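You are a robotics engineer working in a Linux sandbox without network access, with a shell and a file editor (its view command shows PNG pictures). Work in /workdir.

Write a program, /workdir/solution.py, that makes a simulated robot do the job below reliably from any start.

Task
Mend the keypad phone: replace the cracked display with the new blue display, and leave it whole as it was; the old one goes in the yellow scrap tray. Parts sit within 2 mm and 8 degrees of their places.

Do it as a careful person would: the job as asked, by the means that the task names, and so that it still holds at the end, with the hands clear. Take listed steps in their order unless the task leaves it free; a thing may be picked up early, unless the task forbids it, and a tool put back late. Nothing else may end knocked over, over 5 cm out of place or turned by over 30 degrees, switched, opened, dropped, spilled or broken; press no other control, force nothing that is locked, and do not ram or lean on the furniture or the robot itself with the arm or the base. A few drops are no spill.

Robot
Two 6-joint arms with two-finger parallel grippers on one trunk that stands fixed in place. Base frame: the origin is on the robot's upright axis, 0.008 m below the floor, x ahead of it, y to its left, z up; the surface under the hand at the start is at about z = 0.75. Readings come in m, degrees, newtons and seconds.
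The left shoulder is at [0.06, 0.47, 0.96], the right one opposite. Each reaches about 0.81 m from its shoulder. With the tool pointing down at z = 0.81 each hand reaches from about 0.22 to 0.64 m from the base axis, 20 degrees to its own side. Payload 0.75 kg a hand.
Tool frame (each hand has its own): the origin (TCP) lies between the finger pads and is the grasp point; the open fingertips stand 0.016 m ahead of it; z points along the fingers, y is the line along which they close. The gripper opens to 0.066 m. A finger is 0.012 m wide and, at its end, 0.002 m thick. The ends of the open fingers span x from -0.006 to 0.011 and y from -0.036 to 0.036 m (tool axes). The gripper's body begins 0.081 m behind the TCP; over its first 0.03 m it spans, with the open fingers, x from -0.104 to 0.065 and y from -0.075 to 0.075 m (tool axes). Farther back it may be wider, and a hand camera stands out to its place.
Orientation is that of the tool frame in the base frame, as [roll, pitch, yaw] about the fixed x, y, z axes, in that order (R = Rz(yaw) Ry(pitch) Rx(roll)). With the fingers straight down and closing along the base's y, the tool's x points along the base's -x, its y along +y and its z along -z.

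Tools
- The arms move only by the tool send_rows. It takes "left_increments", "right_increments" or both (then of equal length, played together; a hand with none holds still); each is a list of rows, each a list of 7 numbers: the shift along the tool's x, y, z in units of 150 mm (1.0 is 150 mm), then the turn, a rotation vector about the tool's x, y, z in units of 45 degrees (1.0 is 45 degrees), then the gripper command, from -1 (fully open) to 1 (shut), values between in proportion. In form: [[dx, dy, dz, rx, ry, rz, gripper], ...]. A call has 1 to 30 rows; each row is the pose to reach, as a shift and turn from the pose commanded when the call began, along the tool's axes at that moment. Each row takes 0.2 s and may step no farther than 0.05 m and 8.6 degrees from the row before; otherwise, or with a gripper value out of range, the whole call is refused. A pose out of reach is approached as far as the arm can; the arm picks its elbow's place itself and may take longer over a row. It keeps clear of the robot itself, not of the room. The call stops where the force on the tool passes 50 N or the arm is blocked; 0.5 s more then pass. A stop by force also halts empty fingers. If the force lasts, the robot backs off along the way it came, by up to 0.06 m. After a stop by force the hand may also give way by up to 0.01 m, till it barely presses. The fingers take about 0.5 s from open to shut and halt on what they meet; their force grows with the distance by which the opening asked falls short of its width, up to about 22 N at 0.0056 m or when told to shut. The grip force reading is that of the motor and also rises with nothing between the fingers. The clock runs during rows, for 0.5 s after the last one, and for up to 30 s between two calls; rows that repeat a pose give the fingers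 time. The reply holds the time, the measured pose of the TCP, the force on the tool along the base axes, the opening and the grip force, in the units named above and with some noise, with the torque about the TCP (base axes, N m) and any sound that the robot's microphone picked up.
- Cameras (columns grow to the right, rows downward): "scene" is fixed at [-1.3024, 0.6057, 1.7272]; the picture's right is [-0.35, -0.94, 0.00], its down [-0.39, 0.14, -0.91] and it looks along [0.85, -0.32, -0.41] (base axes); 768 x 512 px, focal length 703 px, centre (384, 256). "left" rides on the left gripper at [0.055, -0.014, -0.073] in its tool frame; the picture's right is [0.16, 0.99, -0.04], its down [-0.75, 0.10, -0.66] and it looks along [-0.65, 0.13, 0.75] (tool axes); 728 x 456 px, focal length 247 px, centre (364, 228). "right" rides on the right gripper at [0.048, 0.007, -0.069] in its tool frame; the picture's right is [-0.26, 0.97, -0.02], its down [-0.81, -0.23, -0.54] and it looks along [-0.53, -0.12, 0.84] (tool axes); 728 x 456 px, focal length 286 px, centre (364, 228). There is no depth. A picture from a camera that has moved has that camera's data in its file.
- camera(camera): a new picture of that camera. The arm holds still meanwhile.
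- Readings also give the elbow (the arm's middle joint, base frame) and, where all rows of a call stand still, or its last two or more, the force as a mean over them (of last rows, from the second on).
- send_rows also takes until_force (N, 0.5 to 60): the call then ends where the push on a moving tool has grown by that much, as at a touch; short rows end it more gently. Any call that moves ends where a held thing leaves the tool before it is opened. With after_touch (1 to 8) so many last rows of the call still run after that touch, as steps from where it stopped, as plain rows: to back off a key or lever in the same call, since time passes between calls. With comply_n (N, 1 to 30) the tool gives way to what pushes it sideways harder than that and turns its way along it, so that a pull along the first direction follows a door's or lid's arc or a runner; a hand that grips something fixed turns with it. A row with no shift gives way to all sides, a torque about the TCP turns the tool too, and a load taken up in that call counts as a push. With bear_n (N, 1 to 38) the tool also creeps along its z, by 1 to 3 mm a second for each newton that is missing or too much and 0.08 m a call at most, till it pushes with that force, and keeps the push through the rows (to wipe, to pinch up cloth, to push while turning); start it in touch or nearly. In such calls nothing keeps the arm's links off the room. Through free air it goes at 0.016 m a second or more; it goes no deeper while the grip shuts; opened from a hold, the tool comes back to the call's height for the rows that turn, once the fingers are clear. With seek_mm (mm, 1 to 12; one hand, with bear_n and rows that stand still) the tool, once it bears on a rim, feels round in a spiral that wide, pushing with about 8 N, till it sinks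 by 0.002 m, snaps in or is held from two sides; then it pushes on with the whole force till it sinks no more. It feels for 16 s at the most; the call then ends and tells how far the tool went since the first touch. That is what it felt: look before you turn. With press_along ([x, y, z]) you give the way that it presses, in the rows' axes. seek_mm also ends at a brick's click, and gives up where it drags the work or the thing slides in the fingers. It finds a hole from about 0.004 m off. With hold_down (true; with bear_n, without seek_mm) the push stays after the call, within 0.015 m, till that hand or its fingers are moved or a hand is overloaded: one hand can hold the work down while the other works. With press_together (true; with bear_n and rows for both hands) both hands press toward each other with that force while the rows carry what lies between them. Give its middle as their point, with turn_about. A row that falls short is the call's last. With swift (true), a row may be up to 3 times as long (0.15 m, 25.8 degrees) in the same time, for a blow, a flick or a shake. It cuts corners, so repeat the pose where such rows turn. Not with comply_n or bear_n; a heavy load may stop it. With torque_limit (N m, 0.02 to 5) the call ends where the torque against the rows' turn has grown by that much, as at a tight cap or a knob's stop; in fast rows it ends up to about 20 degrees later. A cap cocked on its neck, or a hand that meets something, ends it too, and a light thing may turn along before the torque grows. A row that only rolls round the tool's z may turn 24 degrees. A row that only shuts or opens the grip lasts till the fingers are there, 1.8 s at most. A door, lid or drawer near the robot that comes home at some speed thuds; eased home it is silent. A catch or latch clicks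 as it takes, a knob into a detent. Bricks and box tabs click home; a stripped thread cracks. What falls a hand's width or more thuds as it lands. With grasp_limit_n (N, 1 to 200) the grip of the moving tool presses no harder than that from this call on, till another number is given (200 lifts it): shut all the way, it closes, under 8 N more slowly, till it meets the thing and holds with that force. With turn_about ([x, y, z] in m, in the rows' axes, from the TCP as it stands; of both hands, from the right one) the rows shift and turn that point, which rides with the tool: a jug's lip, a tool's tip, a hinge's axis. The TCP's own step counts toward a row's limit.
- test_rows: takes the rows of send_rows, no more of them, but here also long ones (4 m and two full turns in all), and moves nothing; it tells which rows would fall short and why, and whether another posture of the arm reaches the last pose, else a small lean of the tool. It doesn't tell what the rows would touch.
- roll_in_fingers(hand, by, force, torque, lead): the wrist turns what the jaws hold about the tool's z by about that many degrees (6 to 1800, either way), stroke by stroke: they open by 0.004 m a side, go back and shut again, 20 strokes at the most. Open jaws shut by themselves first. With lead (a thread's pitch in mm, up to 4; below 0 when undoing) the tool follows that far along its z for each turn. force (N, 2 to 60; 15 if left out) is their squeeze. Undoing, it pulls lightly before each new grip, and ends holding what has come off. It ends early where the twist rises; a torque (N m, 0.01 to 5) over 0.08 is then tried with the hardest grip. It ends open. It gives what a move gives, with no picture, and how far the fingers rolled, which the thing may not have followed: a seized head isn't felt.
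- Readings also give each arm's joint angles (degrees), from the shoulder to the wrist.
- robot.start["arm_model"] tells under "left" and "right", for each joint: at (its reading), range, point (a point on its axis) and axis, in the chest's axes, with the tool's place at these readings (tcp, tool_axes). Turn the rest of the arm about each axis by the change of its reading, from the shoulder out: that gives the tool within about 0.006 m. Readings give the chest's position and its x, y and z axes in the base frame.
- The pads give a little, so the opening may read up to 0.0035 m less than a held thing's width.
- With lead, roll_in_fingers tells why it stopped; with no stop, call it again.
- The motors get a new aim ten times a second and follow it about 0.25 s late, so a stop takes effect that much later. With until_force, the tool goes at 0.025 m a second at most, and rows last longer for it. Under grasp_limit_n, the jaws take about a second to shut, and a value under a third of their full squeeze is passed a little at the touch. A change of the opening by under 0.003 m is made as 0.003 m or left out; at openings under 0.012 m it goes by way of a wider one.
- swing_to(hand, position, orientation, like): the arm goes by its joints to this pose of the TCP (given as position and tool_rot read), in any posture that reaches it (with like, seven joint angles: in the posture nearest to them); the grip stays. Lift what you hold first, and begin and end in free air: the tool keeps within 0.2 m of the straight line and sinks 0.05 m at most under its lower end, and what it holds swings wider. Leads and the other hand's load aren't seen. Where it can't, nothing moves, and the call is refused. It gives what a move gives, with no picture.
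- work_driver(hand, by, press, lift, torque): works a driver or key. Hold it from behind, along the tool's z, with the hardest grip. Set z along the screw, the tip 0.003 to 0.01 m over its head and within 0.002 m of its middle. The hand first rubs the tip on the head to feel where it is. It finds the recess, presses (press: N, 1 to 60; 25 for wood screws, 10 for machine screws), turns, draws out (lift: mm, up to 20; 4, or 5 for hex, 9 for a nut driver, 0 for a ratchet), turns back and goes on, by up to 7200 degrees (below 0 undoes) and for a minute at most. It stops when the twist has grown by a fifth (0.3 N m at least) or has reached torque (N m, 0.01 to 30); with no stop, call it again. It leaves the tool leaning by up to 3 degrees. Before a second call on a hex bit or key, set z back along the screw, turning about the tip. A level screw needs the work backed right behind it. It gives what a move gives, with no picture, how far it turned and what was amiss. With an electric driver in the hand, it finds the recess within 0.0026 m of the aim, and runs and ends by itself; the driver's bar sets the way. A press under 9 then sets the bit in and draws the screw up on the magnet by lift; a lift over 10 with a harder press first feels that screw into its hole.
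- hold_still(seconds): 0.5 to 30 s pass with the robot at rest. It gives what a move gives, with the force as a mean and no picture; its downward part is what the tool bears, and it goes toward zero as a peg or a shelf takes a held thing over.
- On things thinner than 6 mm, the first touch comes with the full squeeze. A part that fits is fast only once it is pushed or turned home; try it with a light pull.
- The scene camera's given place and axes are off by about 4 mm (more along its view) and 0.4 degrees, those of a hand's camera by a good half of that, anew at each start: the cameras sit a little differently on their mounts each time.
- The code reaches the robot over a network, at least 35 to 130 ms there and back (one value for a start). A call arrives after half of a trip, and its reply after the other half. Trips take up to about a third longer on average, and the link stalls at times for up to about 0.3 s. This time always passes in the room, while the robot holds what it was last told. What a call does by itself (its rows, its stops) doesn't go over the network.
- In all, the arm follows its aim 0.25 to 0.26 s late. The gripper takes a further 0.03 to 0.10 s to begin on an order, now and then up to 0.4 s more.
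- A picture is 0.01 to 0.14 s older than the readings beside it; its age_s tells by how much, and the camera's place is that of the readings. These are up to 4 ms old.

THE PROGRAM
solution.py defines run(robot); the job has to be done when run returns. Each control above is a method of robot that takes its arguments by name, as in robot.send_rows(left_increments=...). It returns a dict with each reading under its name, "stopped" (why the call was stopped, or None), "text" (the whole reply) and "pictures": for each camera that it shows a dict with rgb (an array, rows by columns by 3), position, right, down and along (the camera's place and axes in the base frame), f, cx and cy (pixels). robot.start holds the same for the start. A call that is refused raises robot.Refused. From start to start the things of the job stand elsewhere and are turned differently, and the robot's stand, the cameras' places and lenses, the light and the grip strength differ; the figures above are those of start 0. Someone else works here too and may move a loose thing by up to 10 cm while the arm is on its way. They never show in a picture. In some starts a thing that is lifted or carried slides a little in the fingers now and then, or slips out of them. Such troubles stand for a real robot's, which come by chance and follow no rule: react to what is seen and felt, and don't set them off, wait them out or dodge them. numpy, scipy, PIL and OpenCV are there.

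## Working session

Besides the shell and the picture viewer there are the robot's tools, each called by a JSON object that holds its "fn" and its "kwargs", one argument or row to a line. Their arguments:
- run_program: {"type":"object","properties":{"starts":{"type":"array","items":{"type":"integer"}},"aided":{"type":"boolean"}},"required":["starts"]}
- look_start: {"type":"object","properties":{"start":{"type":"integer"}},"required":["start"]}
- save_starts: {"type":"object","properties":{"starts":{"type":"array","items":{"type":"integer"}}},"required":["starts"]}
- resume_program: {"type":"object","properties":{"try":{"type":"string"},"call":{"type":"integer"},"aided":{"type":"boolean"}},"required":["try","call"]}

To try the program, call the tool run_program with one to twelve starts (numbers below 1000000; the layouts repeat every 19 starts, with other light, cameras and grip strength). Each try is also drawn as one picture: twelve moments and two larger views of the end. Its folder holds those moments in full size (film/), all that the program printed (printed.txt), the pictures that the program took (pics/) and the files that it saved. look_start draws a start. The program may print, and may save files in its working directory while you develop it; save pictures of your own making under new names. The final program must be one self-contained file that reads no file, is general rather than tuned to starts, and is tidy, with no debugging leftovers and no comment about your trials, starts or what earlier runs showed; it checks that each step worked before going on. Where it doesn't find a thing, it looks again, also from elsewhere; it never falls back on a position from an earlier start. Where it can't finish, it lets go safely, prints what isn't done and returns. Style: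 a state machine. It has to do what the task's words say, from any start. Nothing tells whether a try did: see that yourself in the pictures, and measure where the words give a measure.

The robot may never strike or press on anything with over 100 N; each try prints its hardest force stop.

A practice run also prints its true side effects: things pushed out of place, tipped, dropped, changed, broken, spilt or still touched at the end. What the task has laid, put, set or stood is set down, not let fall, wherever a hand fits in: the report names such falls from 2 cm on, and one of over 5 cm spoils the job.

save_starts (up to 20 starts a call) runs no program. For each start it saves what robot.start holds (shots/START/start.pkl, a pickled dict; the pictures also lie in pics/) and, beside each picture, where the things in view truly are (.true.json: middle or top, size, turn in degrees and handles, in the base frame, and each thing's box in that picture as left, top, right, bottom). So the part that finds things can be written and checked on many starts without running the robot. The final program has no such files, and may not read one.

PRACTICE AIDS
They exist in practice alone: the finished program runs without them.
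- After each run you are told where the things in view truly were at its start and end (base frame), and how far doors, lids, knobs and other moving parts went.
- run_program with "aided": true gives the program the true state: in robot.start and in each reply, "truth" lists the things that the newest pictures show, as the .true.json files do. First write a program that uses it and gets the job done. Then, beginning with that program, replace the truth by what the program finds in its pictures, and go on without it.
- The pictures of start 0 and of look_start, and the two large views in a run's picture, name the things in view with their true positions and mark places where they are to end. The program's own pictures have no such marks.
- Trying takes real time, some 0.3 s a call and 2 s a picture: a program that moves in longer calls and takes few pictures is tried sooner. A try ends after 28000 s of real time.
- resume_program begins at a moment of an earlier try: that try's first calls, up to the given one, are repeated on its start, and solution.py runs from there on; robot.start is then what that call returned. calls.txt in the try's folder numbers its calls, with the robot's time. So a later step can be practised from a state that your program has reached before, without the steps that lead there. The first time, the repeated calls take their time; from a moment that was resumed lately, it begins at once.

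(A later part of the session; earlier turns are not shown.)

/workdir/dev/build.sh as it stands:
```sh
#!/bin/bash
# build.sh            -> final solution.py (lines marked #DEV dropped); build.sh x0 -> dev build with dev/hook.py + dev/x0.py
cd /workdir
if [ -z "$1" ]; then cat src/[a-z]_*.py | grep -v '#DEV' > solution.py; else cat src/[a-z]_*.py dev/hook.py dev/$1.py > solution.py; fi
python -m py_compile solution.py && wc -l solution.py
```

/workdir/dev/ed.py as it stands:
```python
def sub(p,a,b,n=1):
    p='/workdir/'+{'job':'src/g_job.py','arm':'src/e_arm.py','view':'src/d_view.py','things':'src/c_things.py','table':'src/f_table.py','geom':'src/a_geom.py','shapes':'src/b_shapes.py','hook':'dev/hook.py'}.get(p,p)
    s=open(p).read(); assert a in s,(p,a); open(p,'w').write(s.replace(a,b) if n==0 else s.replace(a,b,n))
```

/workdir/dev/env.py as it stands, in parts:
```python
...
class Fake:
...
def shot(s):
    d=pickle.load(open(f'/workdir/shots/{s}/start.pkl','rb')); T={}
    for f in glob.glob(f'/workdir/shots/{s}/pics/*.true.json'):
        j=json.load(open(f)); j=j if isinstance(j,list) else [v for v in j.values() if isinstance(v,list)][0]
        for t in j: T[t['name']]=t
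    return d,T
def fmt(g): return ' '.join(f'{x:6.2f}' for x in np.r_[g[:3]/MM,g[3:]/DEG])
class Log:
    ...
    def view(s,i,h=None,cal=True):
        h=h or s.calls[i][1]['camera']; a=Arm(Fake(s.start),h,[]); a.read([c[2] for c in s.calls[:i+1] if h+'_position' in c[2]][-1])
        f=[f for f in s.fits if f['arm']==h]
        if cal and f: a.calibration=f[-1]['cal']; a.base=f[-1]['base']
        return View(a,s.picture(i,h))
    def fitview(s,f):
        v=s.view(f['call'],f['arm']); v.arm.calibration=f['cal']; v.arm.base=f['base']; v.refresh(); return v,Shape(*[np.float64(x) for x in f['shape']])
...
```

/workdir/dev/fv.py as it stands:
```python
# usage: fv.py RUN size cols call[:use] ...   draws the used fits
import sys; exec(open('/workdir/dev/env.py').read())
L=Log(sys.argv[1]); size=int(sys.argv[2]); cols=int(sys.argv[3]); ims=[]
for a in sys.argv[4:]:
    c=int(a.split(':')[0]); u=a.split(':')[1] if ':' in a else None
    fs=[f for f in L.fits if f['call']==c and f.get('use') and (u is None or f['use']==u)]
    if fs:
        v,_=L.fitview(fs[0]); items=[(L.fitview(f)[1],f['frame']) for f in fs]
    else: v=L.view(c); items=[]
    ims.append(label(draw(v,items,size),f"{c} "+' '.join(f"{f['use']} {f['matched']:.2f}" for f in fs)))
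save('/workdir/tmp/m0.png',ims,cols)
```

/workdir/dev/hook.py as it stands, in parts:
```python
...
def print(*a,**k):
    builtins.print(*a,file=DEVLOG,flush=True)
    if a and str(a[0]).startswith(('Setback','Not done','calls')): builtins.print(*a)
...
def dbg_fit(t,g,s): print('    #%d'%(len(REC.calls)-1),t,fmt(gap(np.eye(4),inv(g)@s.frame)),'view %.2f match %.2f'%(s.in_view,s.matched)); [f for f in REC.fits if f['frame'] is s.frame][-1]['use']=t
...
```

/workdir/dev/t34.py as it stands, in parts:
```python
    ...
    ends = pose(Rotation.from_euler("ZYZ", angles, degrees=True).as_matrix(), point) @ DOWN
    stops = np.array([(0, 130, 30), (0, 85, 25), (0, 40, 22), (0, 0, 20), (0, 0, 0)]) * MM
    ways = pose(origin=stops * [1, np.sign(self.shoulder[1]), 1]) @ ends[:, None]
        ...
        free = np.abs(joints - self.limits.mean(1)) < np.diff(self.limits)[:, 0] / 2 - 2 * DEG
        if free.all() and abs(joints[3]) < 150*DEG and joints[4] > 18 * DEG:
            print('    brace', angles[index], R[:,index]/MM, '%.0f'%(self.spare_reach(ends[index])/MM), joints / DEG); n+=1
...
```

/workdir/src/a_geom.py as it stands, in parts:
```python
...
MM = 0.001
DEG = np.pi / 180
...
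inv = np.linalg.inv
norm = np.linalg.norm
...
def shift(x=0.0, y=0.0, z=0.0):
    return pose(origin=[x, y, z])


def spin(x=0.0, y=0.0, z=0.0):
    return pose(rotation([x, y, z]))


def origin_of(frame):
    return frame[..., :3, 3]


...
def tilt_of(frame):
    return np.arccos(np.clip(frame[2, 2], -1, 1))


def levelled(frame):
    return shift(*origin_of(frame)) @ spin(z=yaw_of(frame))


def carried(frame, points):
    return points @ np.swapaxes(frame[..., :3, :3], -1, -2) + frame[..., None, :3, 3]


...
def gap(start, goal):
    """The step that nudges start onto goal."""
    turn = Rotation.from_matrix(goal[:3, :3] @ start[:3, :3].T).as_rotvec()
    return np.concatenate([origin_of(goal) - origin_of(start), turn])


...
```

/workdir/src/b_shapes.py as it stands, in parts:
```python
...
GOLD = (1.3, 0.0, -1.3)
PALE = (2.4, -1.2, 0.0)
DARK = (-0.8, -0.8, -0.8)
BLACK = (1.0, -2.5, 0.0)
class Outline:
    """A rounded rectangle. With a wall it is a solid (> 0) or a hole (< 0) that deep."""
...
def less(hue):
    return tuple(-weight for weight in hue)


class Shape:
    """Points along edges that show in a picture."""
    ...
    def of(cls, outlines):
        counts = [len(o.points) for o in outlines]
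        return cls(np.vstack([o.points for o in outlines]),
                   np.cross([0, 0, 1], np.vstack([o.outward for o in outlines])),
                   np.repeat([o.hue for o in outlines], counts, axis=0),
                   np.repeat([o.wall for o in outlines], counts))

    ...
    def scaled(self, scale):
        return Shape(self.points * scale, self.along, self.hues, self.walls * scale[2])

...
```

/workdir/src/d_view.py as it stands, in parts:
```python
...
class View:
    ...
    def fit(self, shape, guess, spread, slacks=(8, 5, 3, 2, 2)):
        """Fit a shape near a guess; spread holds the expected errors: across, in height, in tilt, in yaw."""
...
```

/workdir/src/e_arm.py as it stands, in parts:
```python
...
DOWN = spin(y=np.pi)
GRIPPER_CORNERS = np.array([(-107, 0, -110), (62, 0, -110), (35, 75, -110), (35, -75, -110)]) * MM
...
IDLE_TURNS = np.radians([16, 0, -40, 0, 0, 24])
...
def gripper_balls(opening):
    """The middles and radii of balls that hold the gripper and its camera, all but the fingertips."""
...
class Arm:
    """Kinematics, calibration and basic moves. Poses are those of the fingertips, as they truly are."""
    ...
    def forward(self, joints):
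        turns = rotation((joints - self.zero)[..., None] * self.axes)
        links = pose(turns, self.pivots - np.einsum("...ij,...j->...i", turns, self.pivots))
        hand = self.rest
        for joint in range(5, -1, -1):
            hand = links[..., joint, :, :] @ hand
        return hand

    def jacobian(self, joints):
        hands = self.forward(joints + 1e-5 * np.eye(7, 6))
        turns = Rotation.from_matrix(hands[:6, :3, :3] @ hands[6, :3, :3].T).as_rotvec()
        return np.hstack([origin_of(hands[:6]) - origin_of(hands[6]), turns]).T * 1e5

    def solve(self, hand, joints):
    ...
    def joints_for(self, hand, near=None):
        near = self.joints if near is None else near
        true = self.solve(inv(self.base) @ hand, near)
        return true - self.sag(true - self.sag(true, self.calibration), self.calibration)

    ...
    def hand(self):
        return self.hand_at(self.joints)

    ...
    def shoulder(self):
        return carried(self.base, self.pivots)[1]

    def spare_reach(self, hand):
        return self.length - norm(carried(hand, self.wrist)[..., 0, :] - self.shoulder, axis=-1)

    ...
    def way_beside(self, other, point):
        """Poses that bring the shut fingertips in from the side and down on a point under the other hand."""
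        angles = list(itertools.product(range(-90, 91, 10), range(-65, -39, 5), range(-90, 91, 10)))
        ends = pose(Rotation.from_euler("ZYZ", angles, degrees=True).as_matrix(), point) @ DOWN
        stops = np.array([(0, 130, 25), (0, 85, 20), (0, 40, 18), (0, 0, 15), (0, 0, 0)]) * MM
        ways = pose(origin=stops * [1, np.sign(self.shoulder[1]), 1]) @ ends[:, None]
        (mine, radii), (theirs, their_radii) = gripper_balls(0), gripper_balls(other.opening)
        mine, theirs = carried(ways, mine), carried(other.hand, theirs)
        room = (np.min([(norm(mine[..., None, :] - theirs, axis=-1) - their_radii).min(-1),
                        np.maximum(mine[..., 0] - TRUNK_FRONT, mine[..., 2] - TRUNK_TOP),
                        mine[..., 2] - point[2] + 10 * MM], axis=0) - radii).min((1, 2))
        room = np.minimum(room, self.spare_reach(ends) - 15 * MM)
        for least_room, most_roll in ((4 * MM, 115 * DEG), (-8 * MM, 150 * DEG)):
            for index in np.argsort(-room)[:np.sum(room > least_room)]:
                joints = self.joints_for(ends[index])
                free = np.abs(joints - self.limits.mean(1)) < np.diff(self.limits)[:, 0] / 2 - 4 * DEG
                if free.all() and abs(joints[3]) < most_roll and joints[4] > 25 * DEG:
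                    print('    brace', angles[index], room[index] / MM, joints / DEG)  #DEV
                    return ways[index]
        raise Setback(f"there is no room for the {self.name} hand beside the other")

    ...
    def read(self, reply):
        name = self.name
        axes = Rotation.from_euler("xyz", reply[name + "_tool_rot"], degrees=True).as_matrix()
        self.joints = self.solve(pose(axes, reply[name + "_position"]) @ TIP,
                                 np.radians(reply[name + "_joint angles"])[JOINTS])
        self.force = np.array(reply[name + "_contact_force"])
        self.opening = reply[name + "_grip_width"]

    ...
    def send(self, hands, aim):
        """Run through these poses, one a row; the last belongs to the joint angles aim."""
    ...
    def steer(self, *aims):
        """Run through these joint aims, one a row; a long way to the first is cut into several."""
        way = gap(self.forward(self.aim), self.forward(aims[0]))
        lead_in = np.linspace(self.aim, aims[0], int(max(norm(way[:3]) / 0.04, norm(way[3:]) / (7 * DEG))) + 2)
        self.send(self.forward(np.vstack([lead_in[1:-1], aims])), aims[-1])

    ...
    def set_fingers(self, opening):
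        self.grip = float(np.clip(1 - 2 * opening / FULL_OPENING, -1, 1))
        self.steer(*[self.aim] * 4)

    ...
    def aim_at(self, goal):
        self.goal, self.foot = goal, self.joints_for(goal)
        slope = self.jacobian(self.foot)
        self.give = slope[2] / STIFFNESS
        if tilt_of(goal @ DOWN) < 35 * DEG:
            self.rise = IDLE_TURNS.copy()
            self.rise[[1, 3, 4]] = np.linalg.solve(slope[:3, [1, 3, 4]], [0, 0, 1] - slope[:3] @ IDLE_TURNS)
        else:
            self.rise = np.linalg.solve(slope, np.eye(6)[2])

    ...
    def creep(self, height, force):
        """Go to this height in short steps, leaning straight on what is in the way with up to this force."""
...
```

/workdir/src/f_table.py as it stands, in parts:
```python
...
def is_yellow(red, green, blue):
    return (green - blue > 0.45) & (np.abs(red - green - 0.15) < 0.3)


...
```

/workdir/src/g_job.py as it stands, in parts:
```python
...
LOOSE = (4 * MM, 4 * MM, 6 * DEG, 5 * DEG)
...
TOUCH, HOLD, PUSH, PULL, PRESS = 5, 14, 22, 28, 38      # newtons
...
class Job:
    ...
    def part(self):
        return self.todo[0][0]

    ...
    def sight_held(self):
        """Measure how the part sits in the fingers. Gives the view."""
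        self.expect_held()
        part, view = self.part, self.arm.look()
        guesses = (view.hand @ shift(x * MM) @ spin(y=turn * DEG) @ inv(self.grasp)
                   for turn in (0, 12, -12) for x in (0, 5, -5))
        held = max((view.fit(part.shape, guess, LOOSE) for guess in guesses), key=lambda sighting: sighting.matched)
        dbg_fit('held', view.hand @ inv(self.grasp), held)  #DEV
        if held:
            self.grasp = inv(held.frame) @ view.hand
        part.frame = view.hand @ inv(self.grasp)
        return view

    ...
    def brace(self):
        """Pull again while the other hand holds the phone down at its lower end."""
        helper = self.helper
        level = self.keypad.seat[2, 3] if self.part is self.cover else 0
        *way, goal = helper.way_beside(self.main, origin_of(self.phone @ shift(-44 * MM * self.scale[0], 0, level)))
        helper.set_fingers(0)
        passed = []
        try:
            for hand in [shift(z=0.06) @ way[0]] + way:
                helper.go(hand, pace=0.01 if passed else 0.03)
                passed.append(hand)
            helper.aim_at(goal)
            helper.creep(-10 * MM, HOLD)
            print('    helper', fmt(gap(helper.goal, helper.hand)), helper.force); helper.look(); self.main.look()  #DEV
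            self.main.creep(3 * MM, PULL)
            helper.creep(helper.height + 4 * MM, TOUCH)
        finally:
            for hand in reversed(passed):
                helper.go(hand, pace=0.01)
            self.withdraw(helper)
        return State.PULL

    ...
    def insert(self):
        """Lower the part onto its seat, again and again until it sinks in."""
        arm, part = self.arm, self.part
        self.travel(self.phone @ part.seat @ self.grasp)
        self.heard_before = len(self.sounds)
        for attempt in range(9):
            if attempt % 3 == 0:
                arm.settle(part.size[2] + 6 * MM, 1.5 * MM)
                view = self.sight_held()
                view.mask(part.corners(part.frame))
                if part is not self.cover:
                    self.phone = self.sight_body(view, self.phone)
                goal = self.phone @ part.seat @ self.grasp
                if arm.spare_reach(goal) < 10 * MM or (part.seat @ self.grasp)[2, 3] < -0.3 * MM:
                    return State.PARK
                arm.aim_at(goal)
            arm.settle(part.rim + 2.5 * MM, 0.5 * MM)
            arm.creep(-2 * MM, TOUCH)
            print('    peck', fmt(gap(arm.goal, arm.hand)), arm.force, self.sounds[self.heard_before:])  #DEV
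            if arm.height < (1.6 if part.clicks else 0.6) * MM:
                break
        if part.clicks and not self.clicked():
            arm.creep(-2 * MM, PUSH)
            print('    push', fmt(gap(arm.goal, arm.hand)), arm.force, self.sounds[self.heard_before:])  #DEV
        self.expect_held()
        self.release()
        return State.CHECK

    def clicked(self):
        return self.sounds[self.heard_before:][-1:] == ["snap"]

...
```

```bash
cd /workdir/dev; sed -e 's/if free.all() and abs(joints\[3\]) < 150\*DEG and joints\[4\] > 18 \* DEG:/if joints[1]<71*DEG:/; s/n==2/n==22/' t34.py > t34b.py; python t34b.py 11
```

```text
11 [ 0.506 -0.104  0.705] -89.0 8
    brace (-60, -55, -30) [  2.636 171.631   3.299] 61 [ 53.328  66.835  63.213 -48.439  -7.245  14.337]
    brace (-50, -55, -30) [  1.172 149.408   3.299] 61 [  56.622   66.883   63.086 -130.853    7.234  104.861]
    brace (-60, -55, -40) [  0.303 171.631   7.394] 61 [ 53.373  66.832  63.282 -47.778  -7.263   3.701]
    brace (-40, -55, -20) [  2.195 130.224   0.281] 54 [ 59.745  68.212  60.004 -95.233  16.166  87.062]
    brace (-50, -55, -20) [  3.619 149.408   0.281] 61 [  56.569   66.868   63.074 -130.955    7.178  114.929]
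    brace (-60, -55, -20) [  4.736 171.631   0.281] 61 [ 53.278  66.84   63.154 -49.049  -7.241  24.918]
    brace (-50, -50, -20) [  0.182 155.894   9.144] 53 [ 56.427  66.862  59.526 -52.289   6.265  36.238]
    brace (-40, -55, -30) [ -0.251 130.224   3.299] 54 [ 59.798  68.249  59.966 -95.188  16.215  77.049]
    brace (-50, -55, -40) [ -1.161 149.408   7.394] 61 [  56.671   66.899   63.113 -130.872    7.299   94.912]
    brace (-70, -60, -40) [  2.392 185.546  -1.171] 60 [ 49.793  68.737  62.82  -61.118 -19.909   9.131]
    brace (-40, -60, -40) [  1.101 123.402  -1.171] 59 [  60.228   68.931   62.352 -117.998   19.878   89.9  ]
    brace (-50, -60, -40) [  2.484 143.683  -1.171] 67 [  56.805   67.557   65.582 -155.051   14.207  119.109]
    brace (-60, -60, -40) [  3.931 167.178  -1.171] 67 [  53.25    67.494   65.732 -204.223   14.234  160.138]
    brace (-40, -50, -20) [ -1.267 137.954   9.144] 47 [ 59.334  68.225  56.485 -65.139  16.262  56.927]
    brace (-70, -55, -20) [ -1.447 188.677   0.281] 55 [  50.101   68.119   60.215   95.597   16.23  -127.599]
    brace (-40, -55, -10) [  4.677 130.224  -1.566] 54 [ 59.69   68.175  60.06  -95.346  16.117  97.144]
    brace (-50, -55, -10) [  2.823 149.408  -1.566] 61 [  56.512   66.854   63.076 -131.181    7.131  125.12 ]
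    brace (-40, -50, -10) [ -1.731 137.954   7.416] 47 [ 59.28   68.19   56.536 -65.144  16.208  66.902]
    brace (-50, -60, 40) [ -1.925 143.683  -1.171] 67 [ 56.377  67.481  65.775  23.093 -14.156  20.706]
    brace (-60, -55, -10) [ -2.089 171.631  -1.566] 61 [ 53.224  66.848  63.106 -49.588  -7.251  35.425]
    brace (-40, -60, 40) [ -2.126 123.402  -1.171] 61 [  59.824   68.686   62.916 -119.558   19.722  171.26 ]
    brace (-30, -55, 0) [  2.19  114.664  -2.189] 41 [ 62.514  70.949  53.805 -79.904  26.574  98.816]
```

```bash
cd /workdir; python dev/fv.py 029_start12 500 3 276 286 325 366 418 458; grep -n "take" runs/029_start12/dev.txt | sed -n 7,20p
```

```text
203:    #258 take [0.3 0.1 0.5 | 0.0 0.0 0.1] view 1.00 match 1.00
205:    #261 take [-0.1 -0.2 -0.2 | 0.2 0.1 -0.0] view 1.00 match 0.99
246:    #301 take [-0.1 -0.2 0.5 | -0.2 -0.2 -0.1] view 1.00 match 1.00
248:    #304 take [-0.2 0.1 0.2 | 0.3 -0.1 0.1] view 1.00 match 0.99
267:    #325 take [-2.8 -1.2 -4.2 | 0.5 -0.2 0.3] view 0.87 match 0.45
281:    #348 take [-2.9 -1.2 -4.0 | -0.3 -0.2 0.1] view 1.00 match 0.70
284:    #351 take [-0.2 -0.2 -0.0 | 0.1 -0.1 0.1] view 1.00 match 0.69
323:    #400 take [-0.1 -0.5 -1.4 | 0.0 -0.1 -0.1] view 1.00 match 1.00
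326:    #404 take [-0.2 -0.2 -0.1 | 0.2 -0.0 0.1] view 1.00 match 0.99
365:    #444 take [-0.1 -0.4 1.4 | -0.1 -0.3 0.1] view 1.00 match 1.00
367:    #447 take [-0.1 -0.3 -0.3 | 0.2 -0.2 0.0] view 1.00 match 0.99
386:    #468 take [-0.3 0.2 0.3 | 0.0 -0.0 0.0] view 1.00 match 0.71
394:    #473 take [0.7 -2.5 1.9 | -0.1 -0.2 -0.1] view 1.00 match 1.00
401:    #481 take [-0.1 -0.1 0.1 | -0.2 -0.2 -0.0] view 1.00 match 0.98
```

View /workdir/tmp/m0.png

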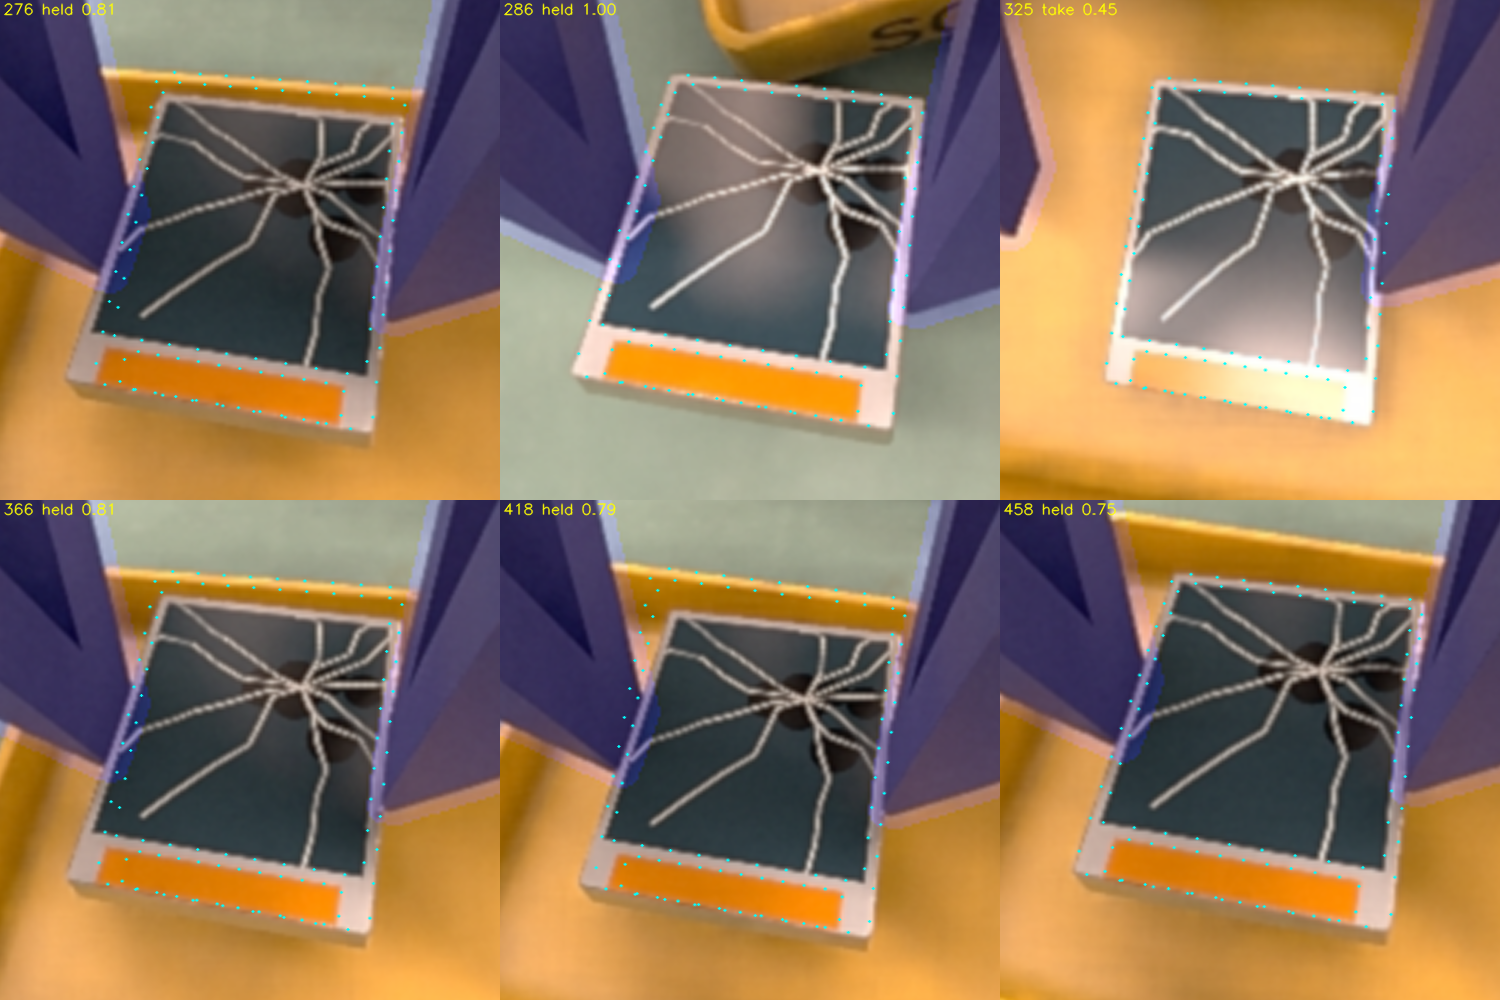

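```bash
cd /workdir; cat > dev/t35.py <<'EOF'
from env import *
strip = Outline(-20.6, 0, 0, 4.8, 30.1, 0.3, GOLD); W=(1.2,-1.6,1.6); W2=(1.6,-1.8,1.4)
V={'old':[strip, Outline(2.4, 0, 0, 38.1, 35.1, 0.3, less(PALE)), Outline(0, 0, 0, 46.2, 38, 0.5, PALE)],
 'W':[strip, Outline(2.4, 0, 0, 38.1, 35.1, 0.3, less(PALE)), Outline(0, 0, 0, 46.2, 38, 0.5, W)],
 'W2':[strip, Outline(2.4, 0, 0, 38.1, 35.1, 0.3, less(PALE)), Outline(0, 0, 0, 46.2, 38, 0.5, W2)],
 'Wwall':[strip, Outline(2.4, 0, 0, 38.1, 35.1, 0.3, less(PALE)), Outline(0, 0, 0, 46.2, 38, 0.5, W,5)],
 'none':[strip, Outline(2.4, 0, 0, 38.1, 35.1, 0.3, less(PALE))]}
for run in ['026_start3','026_start6','029_start1','029_start12','029_start14','029_start16']:
    L=Log(run); sn=L.d['snaps']; J=sn[max(sn)]['job']; sc=J['scale']
    for f in L.fits:
        if f['tag']=='cracked display' and f.get('use'):
            v,_=L.fitview(f); g=levelled(f['frame']) if f['matched']>0.85 or f['use']=='take' else [x for x in L.fits if x['call']==f['call']][0]['guess']
            out=[]
            for k,o in V.items():
                s=v.fit(Shape.of(o).scaled(sc),g,LOOSE); d=gap(g,s.frame); out.append('%s %.2f z%.1f t%.1f'%(k,s.matched,d[2]/MM,tilt_of(s.frame)/DEG))
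            print(run[4:],f['call'],f['use'],' | '.join(out))
EOF
cd dev; python t35.py
```

```text
start3 397 take old 0.99 z0.0 t0.4 | W 0.99 z0.0 t0.4 | W2 0.99 z0.0 t0.4 | Wwall 0.90 z-0.0 t0.4 | none 0.98 z-0.4 t0.5
start3 400 take old 0.97 z0.0 t0.3 | W 0.97 z0.0 t0.3 | W2 0.97 z-0.0 t0.3 | Wwall 0.92 z0.0 t0.2 | none 0.97 z-0.5 t0.1
start3 420 held old 0.99 z-0.0 t0.9 | W 0.99 z0.0 t0.9 | W2 0.99 z0.0 t0.9 | Wwall 0.87 z-0.1 t0.9 | none 0.98 z0.0 t0.7
start3 437 take old 1.00 z0.0 t0.3 | W 1.00 z0.0 t0.3 | W2 1.00 z0.0 t0.3 | Wwall 0.92 z0.0 t0.3 | none 1.00 z-0.2 t0.3
start3 443 take old 1.00 z-0.0 t0.2 | W 1.00 z0.0 t0.2 | W2 1.00 z-0.0 t0.2 | Wwall 0.92 z-0.1 t0.4 | none 1.00 z-0.2 t0.2
start3 457 held old 0.83 z-0.3 t0.9 | W 0.92 z-0.2 t1.0 | W2 0.92 z-0.2 t1.0 | Wwall 0.88 z-0.2 t1.0 | none 0.94 z-0.3 t0.9
start3 467 take old 0.72 z-0.0 t0.1 | W 0.98 z0.2 t0.3 | W2 0.98 z0.2 t0.3 | Wwall 0.91 z0.3 t0.2 | none 0.97 z-0.0 t0.1
start6 268 take old 1.00 z0.0 t0.5 | W 1.00 z0.0 t0.5 | W2 1.00 z0.0 t0.5 | Wwall 0.91 z-0.1 t0.7 | none 1.00 z-0.7 t1.0
start6 272 take old 0.98 z0.0 t0.4 | W 0.98 z0.0 t0.4 | W2 0.98 z-0.0 t0.4 | Wwall 0.89 z-0.1 t0.5 | none 0.98 z-0.3 t0.7
start6 289 held old 0.88 z-0.0 t1.1 | W 0.90 z0.5 t1.1 | W2 0.90 z0.5 t1.1 | Wwall 0.91 z0.6 t1.2 | none 0.98 z0.2 t1.3
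start6 301 take old 0.93 z0.0 t0.4 | W 1.00 z-0.0 t0.5 | W2 1.00 z-0.0 t0.5 | Wwall 0.90 z-0.2 t0.5 | none 1.00 z-0.5 t0.6
start1 325 take old 0.97 z0.0 t0.4 | W 0.97 z0.0 t0.4 | W2 0.97 z0.0 t0.4 | Wwall 0.89 z-0.1 t0.2 | none 0.97 z-0.7 t0.5
start1 330 take old 0.94 z0.0 t0.2 | W 0.94 z0.0 t0.2 | W2 0.94 z0.0 t0.2 | Wwall 0.88 z-0.0 t0.2 | none 0.92 z-0.4 t0.4
start1 350 held old 0.73 z-0.1 t0.7 | W 0.86 z-0.0 t0.7 | W2 0.87 z-0.0 t0.7 | Wwall 0.76 z-0.1 t0.7 | none 0.79 z-0.2 t0.6
start1 363 take old 0.76 z-0.0 t0.2 | W 0.89 z-0.1 t0.4 | W2 0.89 z-0.1 t0.4 | Wwall 0.80 z-0.1 t0.3 | none 0.82 z-0.3 t0.3
start12 258 take old 1.00 z0.0 t0.0 | W 1.00 z-0.0 t0.1 | W2 1.00 z-0.0 t0.1 | Wwall 0.91 z-0.0 t0.1 | none 1.00 z-0.2 t0.2
start12 261 take old 0.99 z-0.0 t0.2 | W 0.99 z0.0 t0.2 | W2 0.99 z0.0 t0.2 | Wwall 0.90 z-0.1 t0.0 | none 0.98 z-0.3 t0.3
start12 276 held old 0.76 z-0.7 t0.6 | W 0.94 z-0.5 t0.8 | W2 0.95 z-0.5 t0.7 | Wwall 0.87 z-0.4 t0.9 | none 1.00 z-0.6 t0.8
start12 286 held old 1.00 z0.0 t17.7 | W 0.94 z0.0 t17.7 | W2 0.97 z0.0 t17.7 | Wwall 0.88 z-0.0 t17.7 | none 1.00 z0.3 t17.8
start12 301 take old 1.00 z0.0 t0.3 | W 0.98 z0.0 t0.3 | W2 1.00 z0.0 t0.3 | Wwall 0.91 z-0.0 t0.3 | none 1.00 z-0.0 t0.7
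start12 304 take old 0.99 z-0.0 t0.3 | W 0.99 z0.0 t0.3 | W2 0.99 z0.0 t0.3 | Wwall 0.90 z-0.0 t0.4 | none 0.98 z-0.1 t0.5
start12 316 held old 0.76 z-0.5 t0.5 | W 0.95 z-0.3 t0.4 | W2 0.96 z-0.3 t0.4 | Wwall 0.92 z-0.3 t0.4 | none 1.00 z-0.3 t0.2
start12 325 take old 0.45 z0.0 t0.5 | W 0.79 z-0.5 t0.3 | W2 0.79 z-0.5 t0.3 | Wwall 0.79 z-0.6 t0.8 | none 0.72 z0.0 t0.5
start12 348 take old 0.70 z-0.0 t0.3 | W 0.99 z0.1 t0.4 | W2 0.99 z0.1 t0.4 | Wwall 0.91 z0.0 t0.4 | none 1.00 z-0.1 t0.4
start12 351 take old 0.69 z0.0 t0.2 | W 0.98 z0.0 t0.5 | W2 0.98 z0.0 t0.5 | Wwall 0.89 z-0.0 t0.5 | none 0.95 z-0.1 t0.4
start12 366 held old 0.75 z-0.2 t0.8 | W 0.91 z-0.1 t0.6 | W2 0.91 z-0.1 t0.5 | Wwall 0.88 z-0.1 t0.5 | none 0.98 z-0.0 t0.5
start12 368 held old 1.00 z-0.0 t21.3 | W 0.96 z0.0 t21.3 | W2 1.00 z0.0 t21.3 | Wwall 0.88 z-0.1 t21.3 | none 1.00 z0.2 t21.5
start12 400 take old 1.00 z-0.0 t0.1 | W 0.96 z0.0 t0.1 | W2 1.00 z-0.0 t0.1 | Wwall 0.91 z-0.0 t0.2 | none 1.00 z0.0 t0.3
start12 404 take old 0.99 z0.0 t0.3 | W 0.99 z0.0 t0.2 | W2 0.99 z0.0 t0.2 | Wwall 0.90 z-0.0 t0.2 | none 0.98 z-0.1 t0.4
start12 418 held old 0.76 z-0.7 t0.5 | W 0.94 z-0.3 t0.4 | W2 0.92 z-0.3 t0.4 | Wwall 0.90 z-0.2 t0.5 | none 1.00 z-0.5 t0.2
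start12 430 held old 1.00 z-0.0 t15.3 | W 0.91 z-0.1 t15.3 | W2 0.91 z-0.1 t15.3 | Wwall 0.87 z-0.1 t15.2 | none 0.98 z0.2 t15.0
start12 444 take old 1.00 z0.0 t0.3 | W 1.00 z0.0 t0.3 | W2 1.00 z0.0 t0.3 | Wwall 0.91 z-0.0 t0.4 | none 1.00 z-0.0 t0.4
start12 447 take old 0.99 z-0.0 t0.3 | W 0.99 z-0.0 t0.3 | W2 0.99 z-0.0 t0.3 | Wwall 0.90 z0.0 t0.3 | none 0.98 z0.0 t0.5
start12 458 held old 0.73 z-0.8 t0.6 | W 0.96 z-0.4 t0.5 | W2 0.96 z-0.4 t0.5 | Wwall 0.90 z-0.3 t0.6 | none 1.00 z-0.6 t0.3
start12 468 take old 0.71 z0.0 t0.0 | W 0.96 z-0.1 t0.3 | W2 0.96 z-0.1 t0.3 | Wwall 0.89 z-0.2 t0.4 | none 0.97 z-0.3 t0.4
start14 268 take old 0.94 z0.0 t0.2 | W 0.94 z0.0 t0.2 | W2 0.94 z0.0 t0.2 | Wwall 0.94 z0.0 t0.4 | none 0.98 z-0.3 t0.2
start14 272 take old 0.93 z0.0 t0.1 | W 0.93 z-0.0 t0.1 | W2 0.93 z0.0 t0.1 | Wwall 0.91 z-0.0 t0.2 | none 1.00 z-0.3 t0.1
start14 288 held old 0.88 z-0.0 t0.4 | W 0.99 z-0.0 t0.4 | W2 0.95 z-0.1 t0.3 | Wwall 0.88 z-0.0 t0.4 | none 1.00 z-0.1 t0.4
start14 299 take old 0.69 z0.0 t0.1 | W 0.97 z-0.1 t0.1 | W2 0.97 z-0.1 t0.1 | Wwall 0.92 z-0.1 t0.0 | none 1.00 z-0.0 t0.1
start16 256 take old 1.00 z0.0 t0.6 | W 1.00 z0.0 t0.6 | W2 1.00 z0.0 t0.6 | Wwall 0.91 z-0.1 t0.4 | none 1.00 z-0.6 t0.8
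start16 263 take old 0.98 z0.0 t0.4 | W 0.98 z0.0 t0.4 | W2 0.98 z0.0 t0.4 | Wwall 0.92 z-0.0 t0.4 | none 0.97 z-0.5 t0.8
start16 284 held old 0.72 z-0.2 t0.8 | W 0.83 z-0.1 t0.7 | W2 0.82 z-0.1 t0.7 | Wwall 0.75 z-0.1 t0.7 | none 0.79 z-0.0 t1.1
start16 300 take old 0.83 z0.0 t0.7 | W 0.89 z-0.1 t0.9 | W2 0.89 z-0.1 t0.9 | Wwall 0.80 z-0.1 t0.9 | none 0.82 z-0.4 t1.1
```

```bash
cd /workdir; python - <<'EOF'
exec(open('dev/ed.py').read())
sub('shapes','''DARK = (''','''WHITE = (1.6, -1.8, 1.4)
DARK = (''')
sub('things','''46.2, 38, 0.5, PALE)''','''46.2, 38, 0.5, WHITE)''')
sub('table','''(green - blue > 0.45) & (np.abs(red - green - 0.15) < 0.3)''','''(np.minimum(red, green) - blue > 0.35) & (np.abs(red - green - 0.15) < 0.3)''')
# brace
sub('arm','''        """Poses that bring the shut fingertips in from the side and down on a point under the other hand."""
        angles = list(itertools.product(range(-90, 91, 10), range(-65, -39, 5), range(-90, 91, 10)))''',
'''        """Poses that bring the fingertips in from the side and down on a point under the other hand."""
        angles = list(itertools.product(range(-90, 91, 10), range(-65, -39, 5), range(-30, 31, 10)))''')
sub('arm','''[(0, 130, 25), (0, 85, 20), (0, 40, 18), (0, 0, 15), (0, 0, 0)]''','''[(0, 130, 30), (0, 85, 25), (0, 40, 22), (0, 0, 20), (0, 0, 0)]''')
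sub('arm','''gripper_balls(0), gripper_balls(other.opening)''','''gripper_balls(self.opening), gripper_balls(other.opening)''')
sub('arm','''        for least_room, most_roll in ((4 * MM, 115 * DEG), (-8 * MM, 150 * DEG)):
            for index in np.argsort(-room)[:np.sum(room > least_room)]:
                joints = self.joints_for(ends[index])
                free = np.abs(joints - self.limits.mean(1)) < np.diff(self.limits)[:, 0] / 2 - 4 * DEG
                if free.all() and abs(joints[3]) < most_roll and joints[4] > 25 * DEG:''',
'''        for least_room, margin, most_roll, least_bend in ((2, 4, 115, 25), (-8, 4, 150, 20), (-8, 1, 150, 13)):
            for index in np.argsort(-room)[:np.sum(room > least_room * MM)]:
                joints = self.joints_for(ends[index])
                free = np.abs(joints - self.limits.mean(1)) < np.diff(self.limits)[:, 0] / 2 - margin * DEG
                if free.all() and abs(joints[3]) < most_roll * DEG and joints[4] > least_bend * DEG:''')
sub('job','''        *way, goal = helper.way_beside(self.main, origin_of(self.phone @ shift(-44 * MM * self.scale[0], 0, level)))
        helper.set_fingers(0)
''','''        helper.set_fingers(8 * MM)
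        *way, goal = helper.way_beside(self.main, origin_of(self.phone @ shift(-42 * MM * self.scale[0], 0, level)))
''')
# guards
sub('arm','''        """Run through these joint aims, one a row; a long way to the first is cut into several."""
        way = gap(self.forward(self.aim), self.forward(aims[0]))
        lead_in = np.linspace(self.aim, aims[0], int(max(norm(way[:3]) / 0.04, norm(way[3:]) / (7 * DEG))) + 2)
        self.send(self.forward(np.vstack([lead_in[1:-1], aims])), aims[-1])''',
'''        """Run through these joint aims, one a row; a long step is cut into several."""
        rows = []
        for last, aim in zip((self.aim,) + aims, aims):
            step = gap(self.forward(last), self.forward(aim))
            rows.extend(np.linspace(last, aim, int(max(norm(step[:3]) / 0.04, norm(step[3:]) / (7 * DEG))) + 2)[1:])
        self.send(self.forward(np.array(rows)), aims[-1])''')
sub('arm','''        if tilt_of(goal @ DOWN) < 35 * DEG:
            self.rise = IDLE_TURNS.copy()
            self.rise[[1, 3, 4]] = np.linalg.solve(slope[:3, [1, 3, 4]], [0, 0, 1] - slope[:3] @ IDLE_TURNS)
        else:
            self.rise = np.linalg.solve(slope, np.eye(6)[2])''',
'''        self.rise = IDLE_TURNS.copy()
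        self.rise[[1, 3, 4]] = np.linalg.solve(slope[:3, [1, 3, 4]], [0, 0, 1] - slope[:3] @ IDLE_TURNS)
        if tilt_of(goal @ DOWN) > 35 * DEG or norm(slope[3:] @ self.rise) > 0.3 * DEG / MM:
            self.rise = np.linalg.solve(slope, np.eye(6)[2])''')
sub('job','''        held = max((view.fit(part.shape, guess, LOOSE) for guess in guesses), key=lambda sighting: sighting.matched)
        dbg_fit('held', view.hand @ inv(self.grasp), held)  #DEV''',
'''        expected = view.hand @ inv(self.grasp)
        held = max((view.fit(part.shape, guess, LOOSE) for guess in guesses),
                   key=lambda sighting: sighting.matched - 0.5 * norm(gap(expected, sighting.frame)[3:]))
        dbg_fit('held', expected, held)  #DEV''')
sub('job','''            if arm.height < (1.6 if part.clicks else 0.6) * MM:
                break
        if part.clicks and not self.clicked():
            arm.creep(-2 * MM, PUSH)
            print('    push', fmt(gap(arm.goal, arm.hand)), arm.force, self.sounds[self.heard_before:])  #DEV
''','''            sunk = arm.height < (1.6 if part.clicks else 0.6) * MM
            if part.clicks and not self.clicked() and (sunk or attempt % 3 == 2):
                arm.creep(-2 * MM, PUSH)
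                print('    push', fmt(gap(arm.goal, arm.hand)), arm.force, self.sounds[self.heard_before:])  #DEV
            if sunk or self.clicked():
                break
''')
EOF
python - <<'EOF'
exec(open('/workdir/dev/env.py').read())
# rotation rates of the special rise, and overview reach
for run in ['029_start1','029_start12','029_start14','029_start36']:
    L=Log(run); out=[]
    for c,s in L.d['snaps'].items():
        for h,d in s['arms'].items():
            if d['rise'] is not None:
                a=Arm(Fake(L.start),h,[]); out.append(round(norm(a.jacobian(d['foot'])[3:]@d['rise'])/DEG*MM,2))
    print(run,sorted(set(out)))
for s in range(19):
    d,T=shot(s); th=T['yellow scrap tray']['foot_top_z'][0]; out=[]
    for h in('left','right'):
        a=Arm(Fake(d),h,[])
        for x,first,height in [(0.29, 0.02, 0.22), (0.33, 0.05, 0.17), (0.27, -0.02, 0.25)]:
            H=shift(x, np.sign(a.shoulder[1]) * first, th + height) @ spin(y=10 * DEG) @ DOWN
            out.append(round(a.spare_reach(H)/MM))
    print(s,th,out,carried(H,GRIPPER_CORNERS)[0], round(min(Arm(Fake(d),h,[]).hand[2,3] for h in('left','right'))-th,3))
EOF
```

```text
029_start1 [np.float64(0.0), np.float64(0.04), np.float64(0.05), np.float64(0.06), np.float64(0.07)]
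029_start12 [np.float64(0.0), np.float64(0.07), np.float64(0.08), np.float64(0.09), np.float64(0.1), np.float64(0.11), np.float64(0.12), np.float64(0.13), np.float64(0.14), np.float64(0.22)]
029_start14 [np.float64(0.0), np.float64(0.05), np.float64(0.06), np.float64(0.07), np.float64(0.08), np.float64(0.09)]
029_start36 [np.float64(0.0), np.float64(0.04), np.float64(0.13), np.float64(0.15), np.float64(0.35), np.float64(1.89), np.float64(1.9), np.float64(1.91), np.float64(1.96), np.float64(2.01), np.float64(2.02), np.float64(2.04)]
0 0.75 [36, 56, 1, 36, 57, 1] [0.394 0.02  1.09 ] 0.286
1 0.744 [39, 58, 4, 39, 58, 3] [0.394 0.02  1.084] 0.225
2 0.675 [61, 75, 28, 61, 75, 28] [0.394 0.02  1.015] 0.233
3 0.685 [58, 73, 25, 58, 73, 25] [0.394 0.02  1.025] 0.251
4 0.75 [36, 56, 1, 36, 56, 1] [0.394 0.02  1.09 ] 0.263
5 0.754 [35, 55, 0, 35, 55, -1] [0.394 0.02  1.094] 0.275
6 0.661 [65, 77, 32, 64, 77, 32] [0.394 0.02  1.001] 0.215
7 0.699 [54, 70, 20, 54, 70, 20] [0.394 0.02  1.039] 0.243
8 0.715 [49, 66, 15, 49, 66, 15] [0.394 0.02  1.055] 0.269
9 0.703 [53, 69, 19, 53, 69, 19] [0.394 0.02  1.043] 0.195
10 0.73 [44, 62, 9, 44, 62, 9] [0.394 0.02  1.07 ] 0.236
11 0.681 [59, 74, 26, 59, 74, 26] [0.394 0.02  1.021] 0.228
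12 0.665 [64, 77, 31, 64, 77, 31] [0.394 0.02  1.005] 0.227
13 0.734 [42, 61, 8, 42, 61, 8] [0.394 0.02  1.074] 0.307
14 0.716 [49, 66, 14, 49, 66, 14] [0.394 0.02  1.056] 0.246
15 0.752 [36, 56, 0, 36, 56, 0] [0.394 0.02  1.092] 0.258
16 0.66 [65, 78, 33, 65, 77, 32] [0.394 0.02  1.   ] 0.245
17 0.755 [34, 55, -1, 34, 55, -1] [0.394 0.02  1.095] 0.219
18 0.74 [40, 59, 5, 40, 59, 5] [0.394 0.02  1.08 ] 0.289
```

```bash
cd /workdir; python - <<'EOF'
exec(open('dev/ed.py').read())
sub('arm','> 0.3 * DEG / MM','> 0.2 * DEG / MM')
sub('job','(0.33, 0.05, 0.17), (0.27, -0.02, 0.25)]','(0.33, 0.06, 0.17), (0.26, 0.03, 0.25)]')
EOF
dev/build.sh x0
```

```text
1421 solution.py
```

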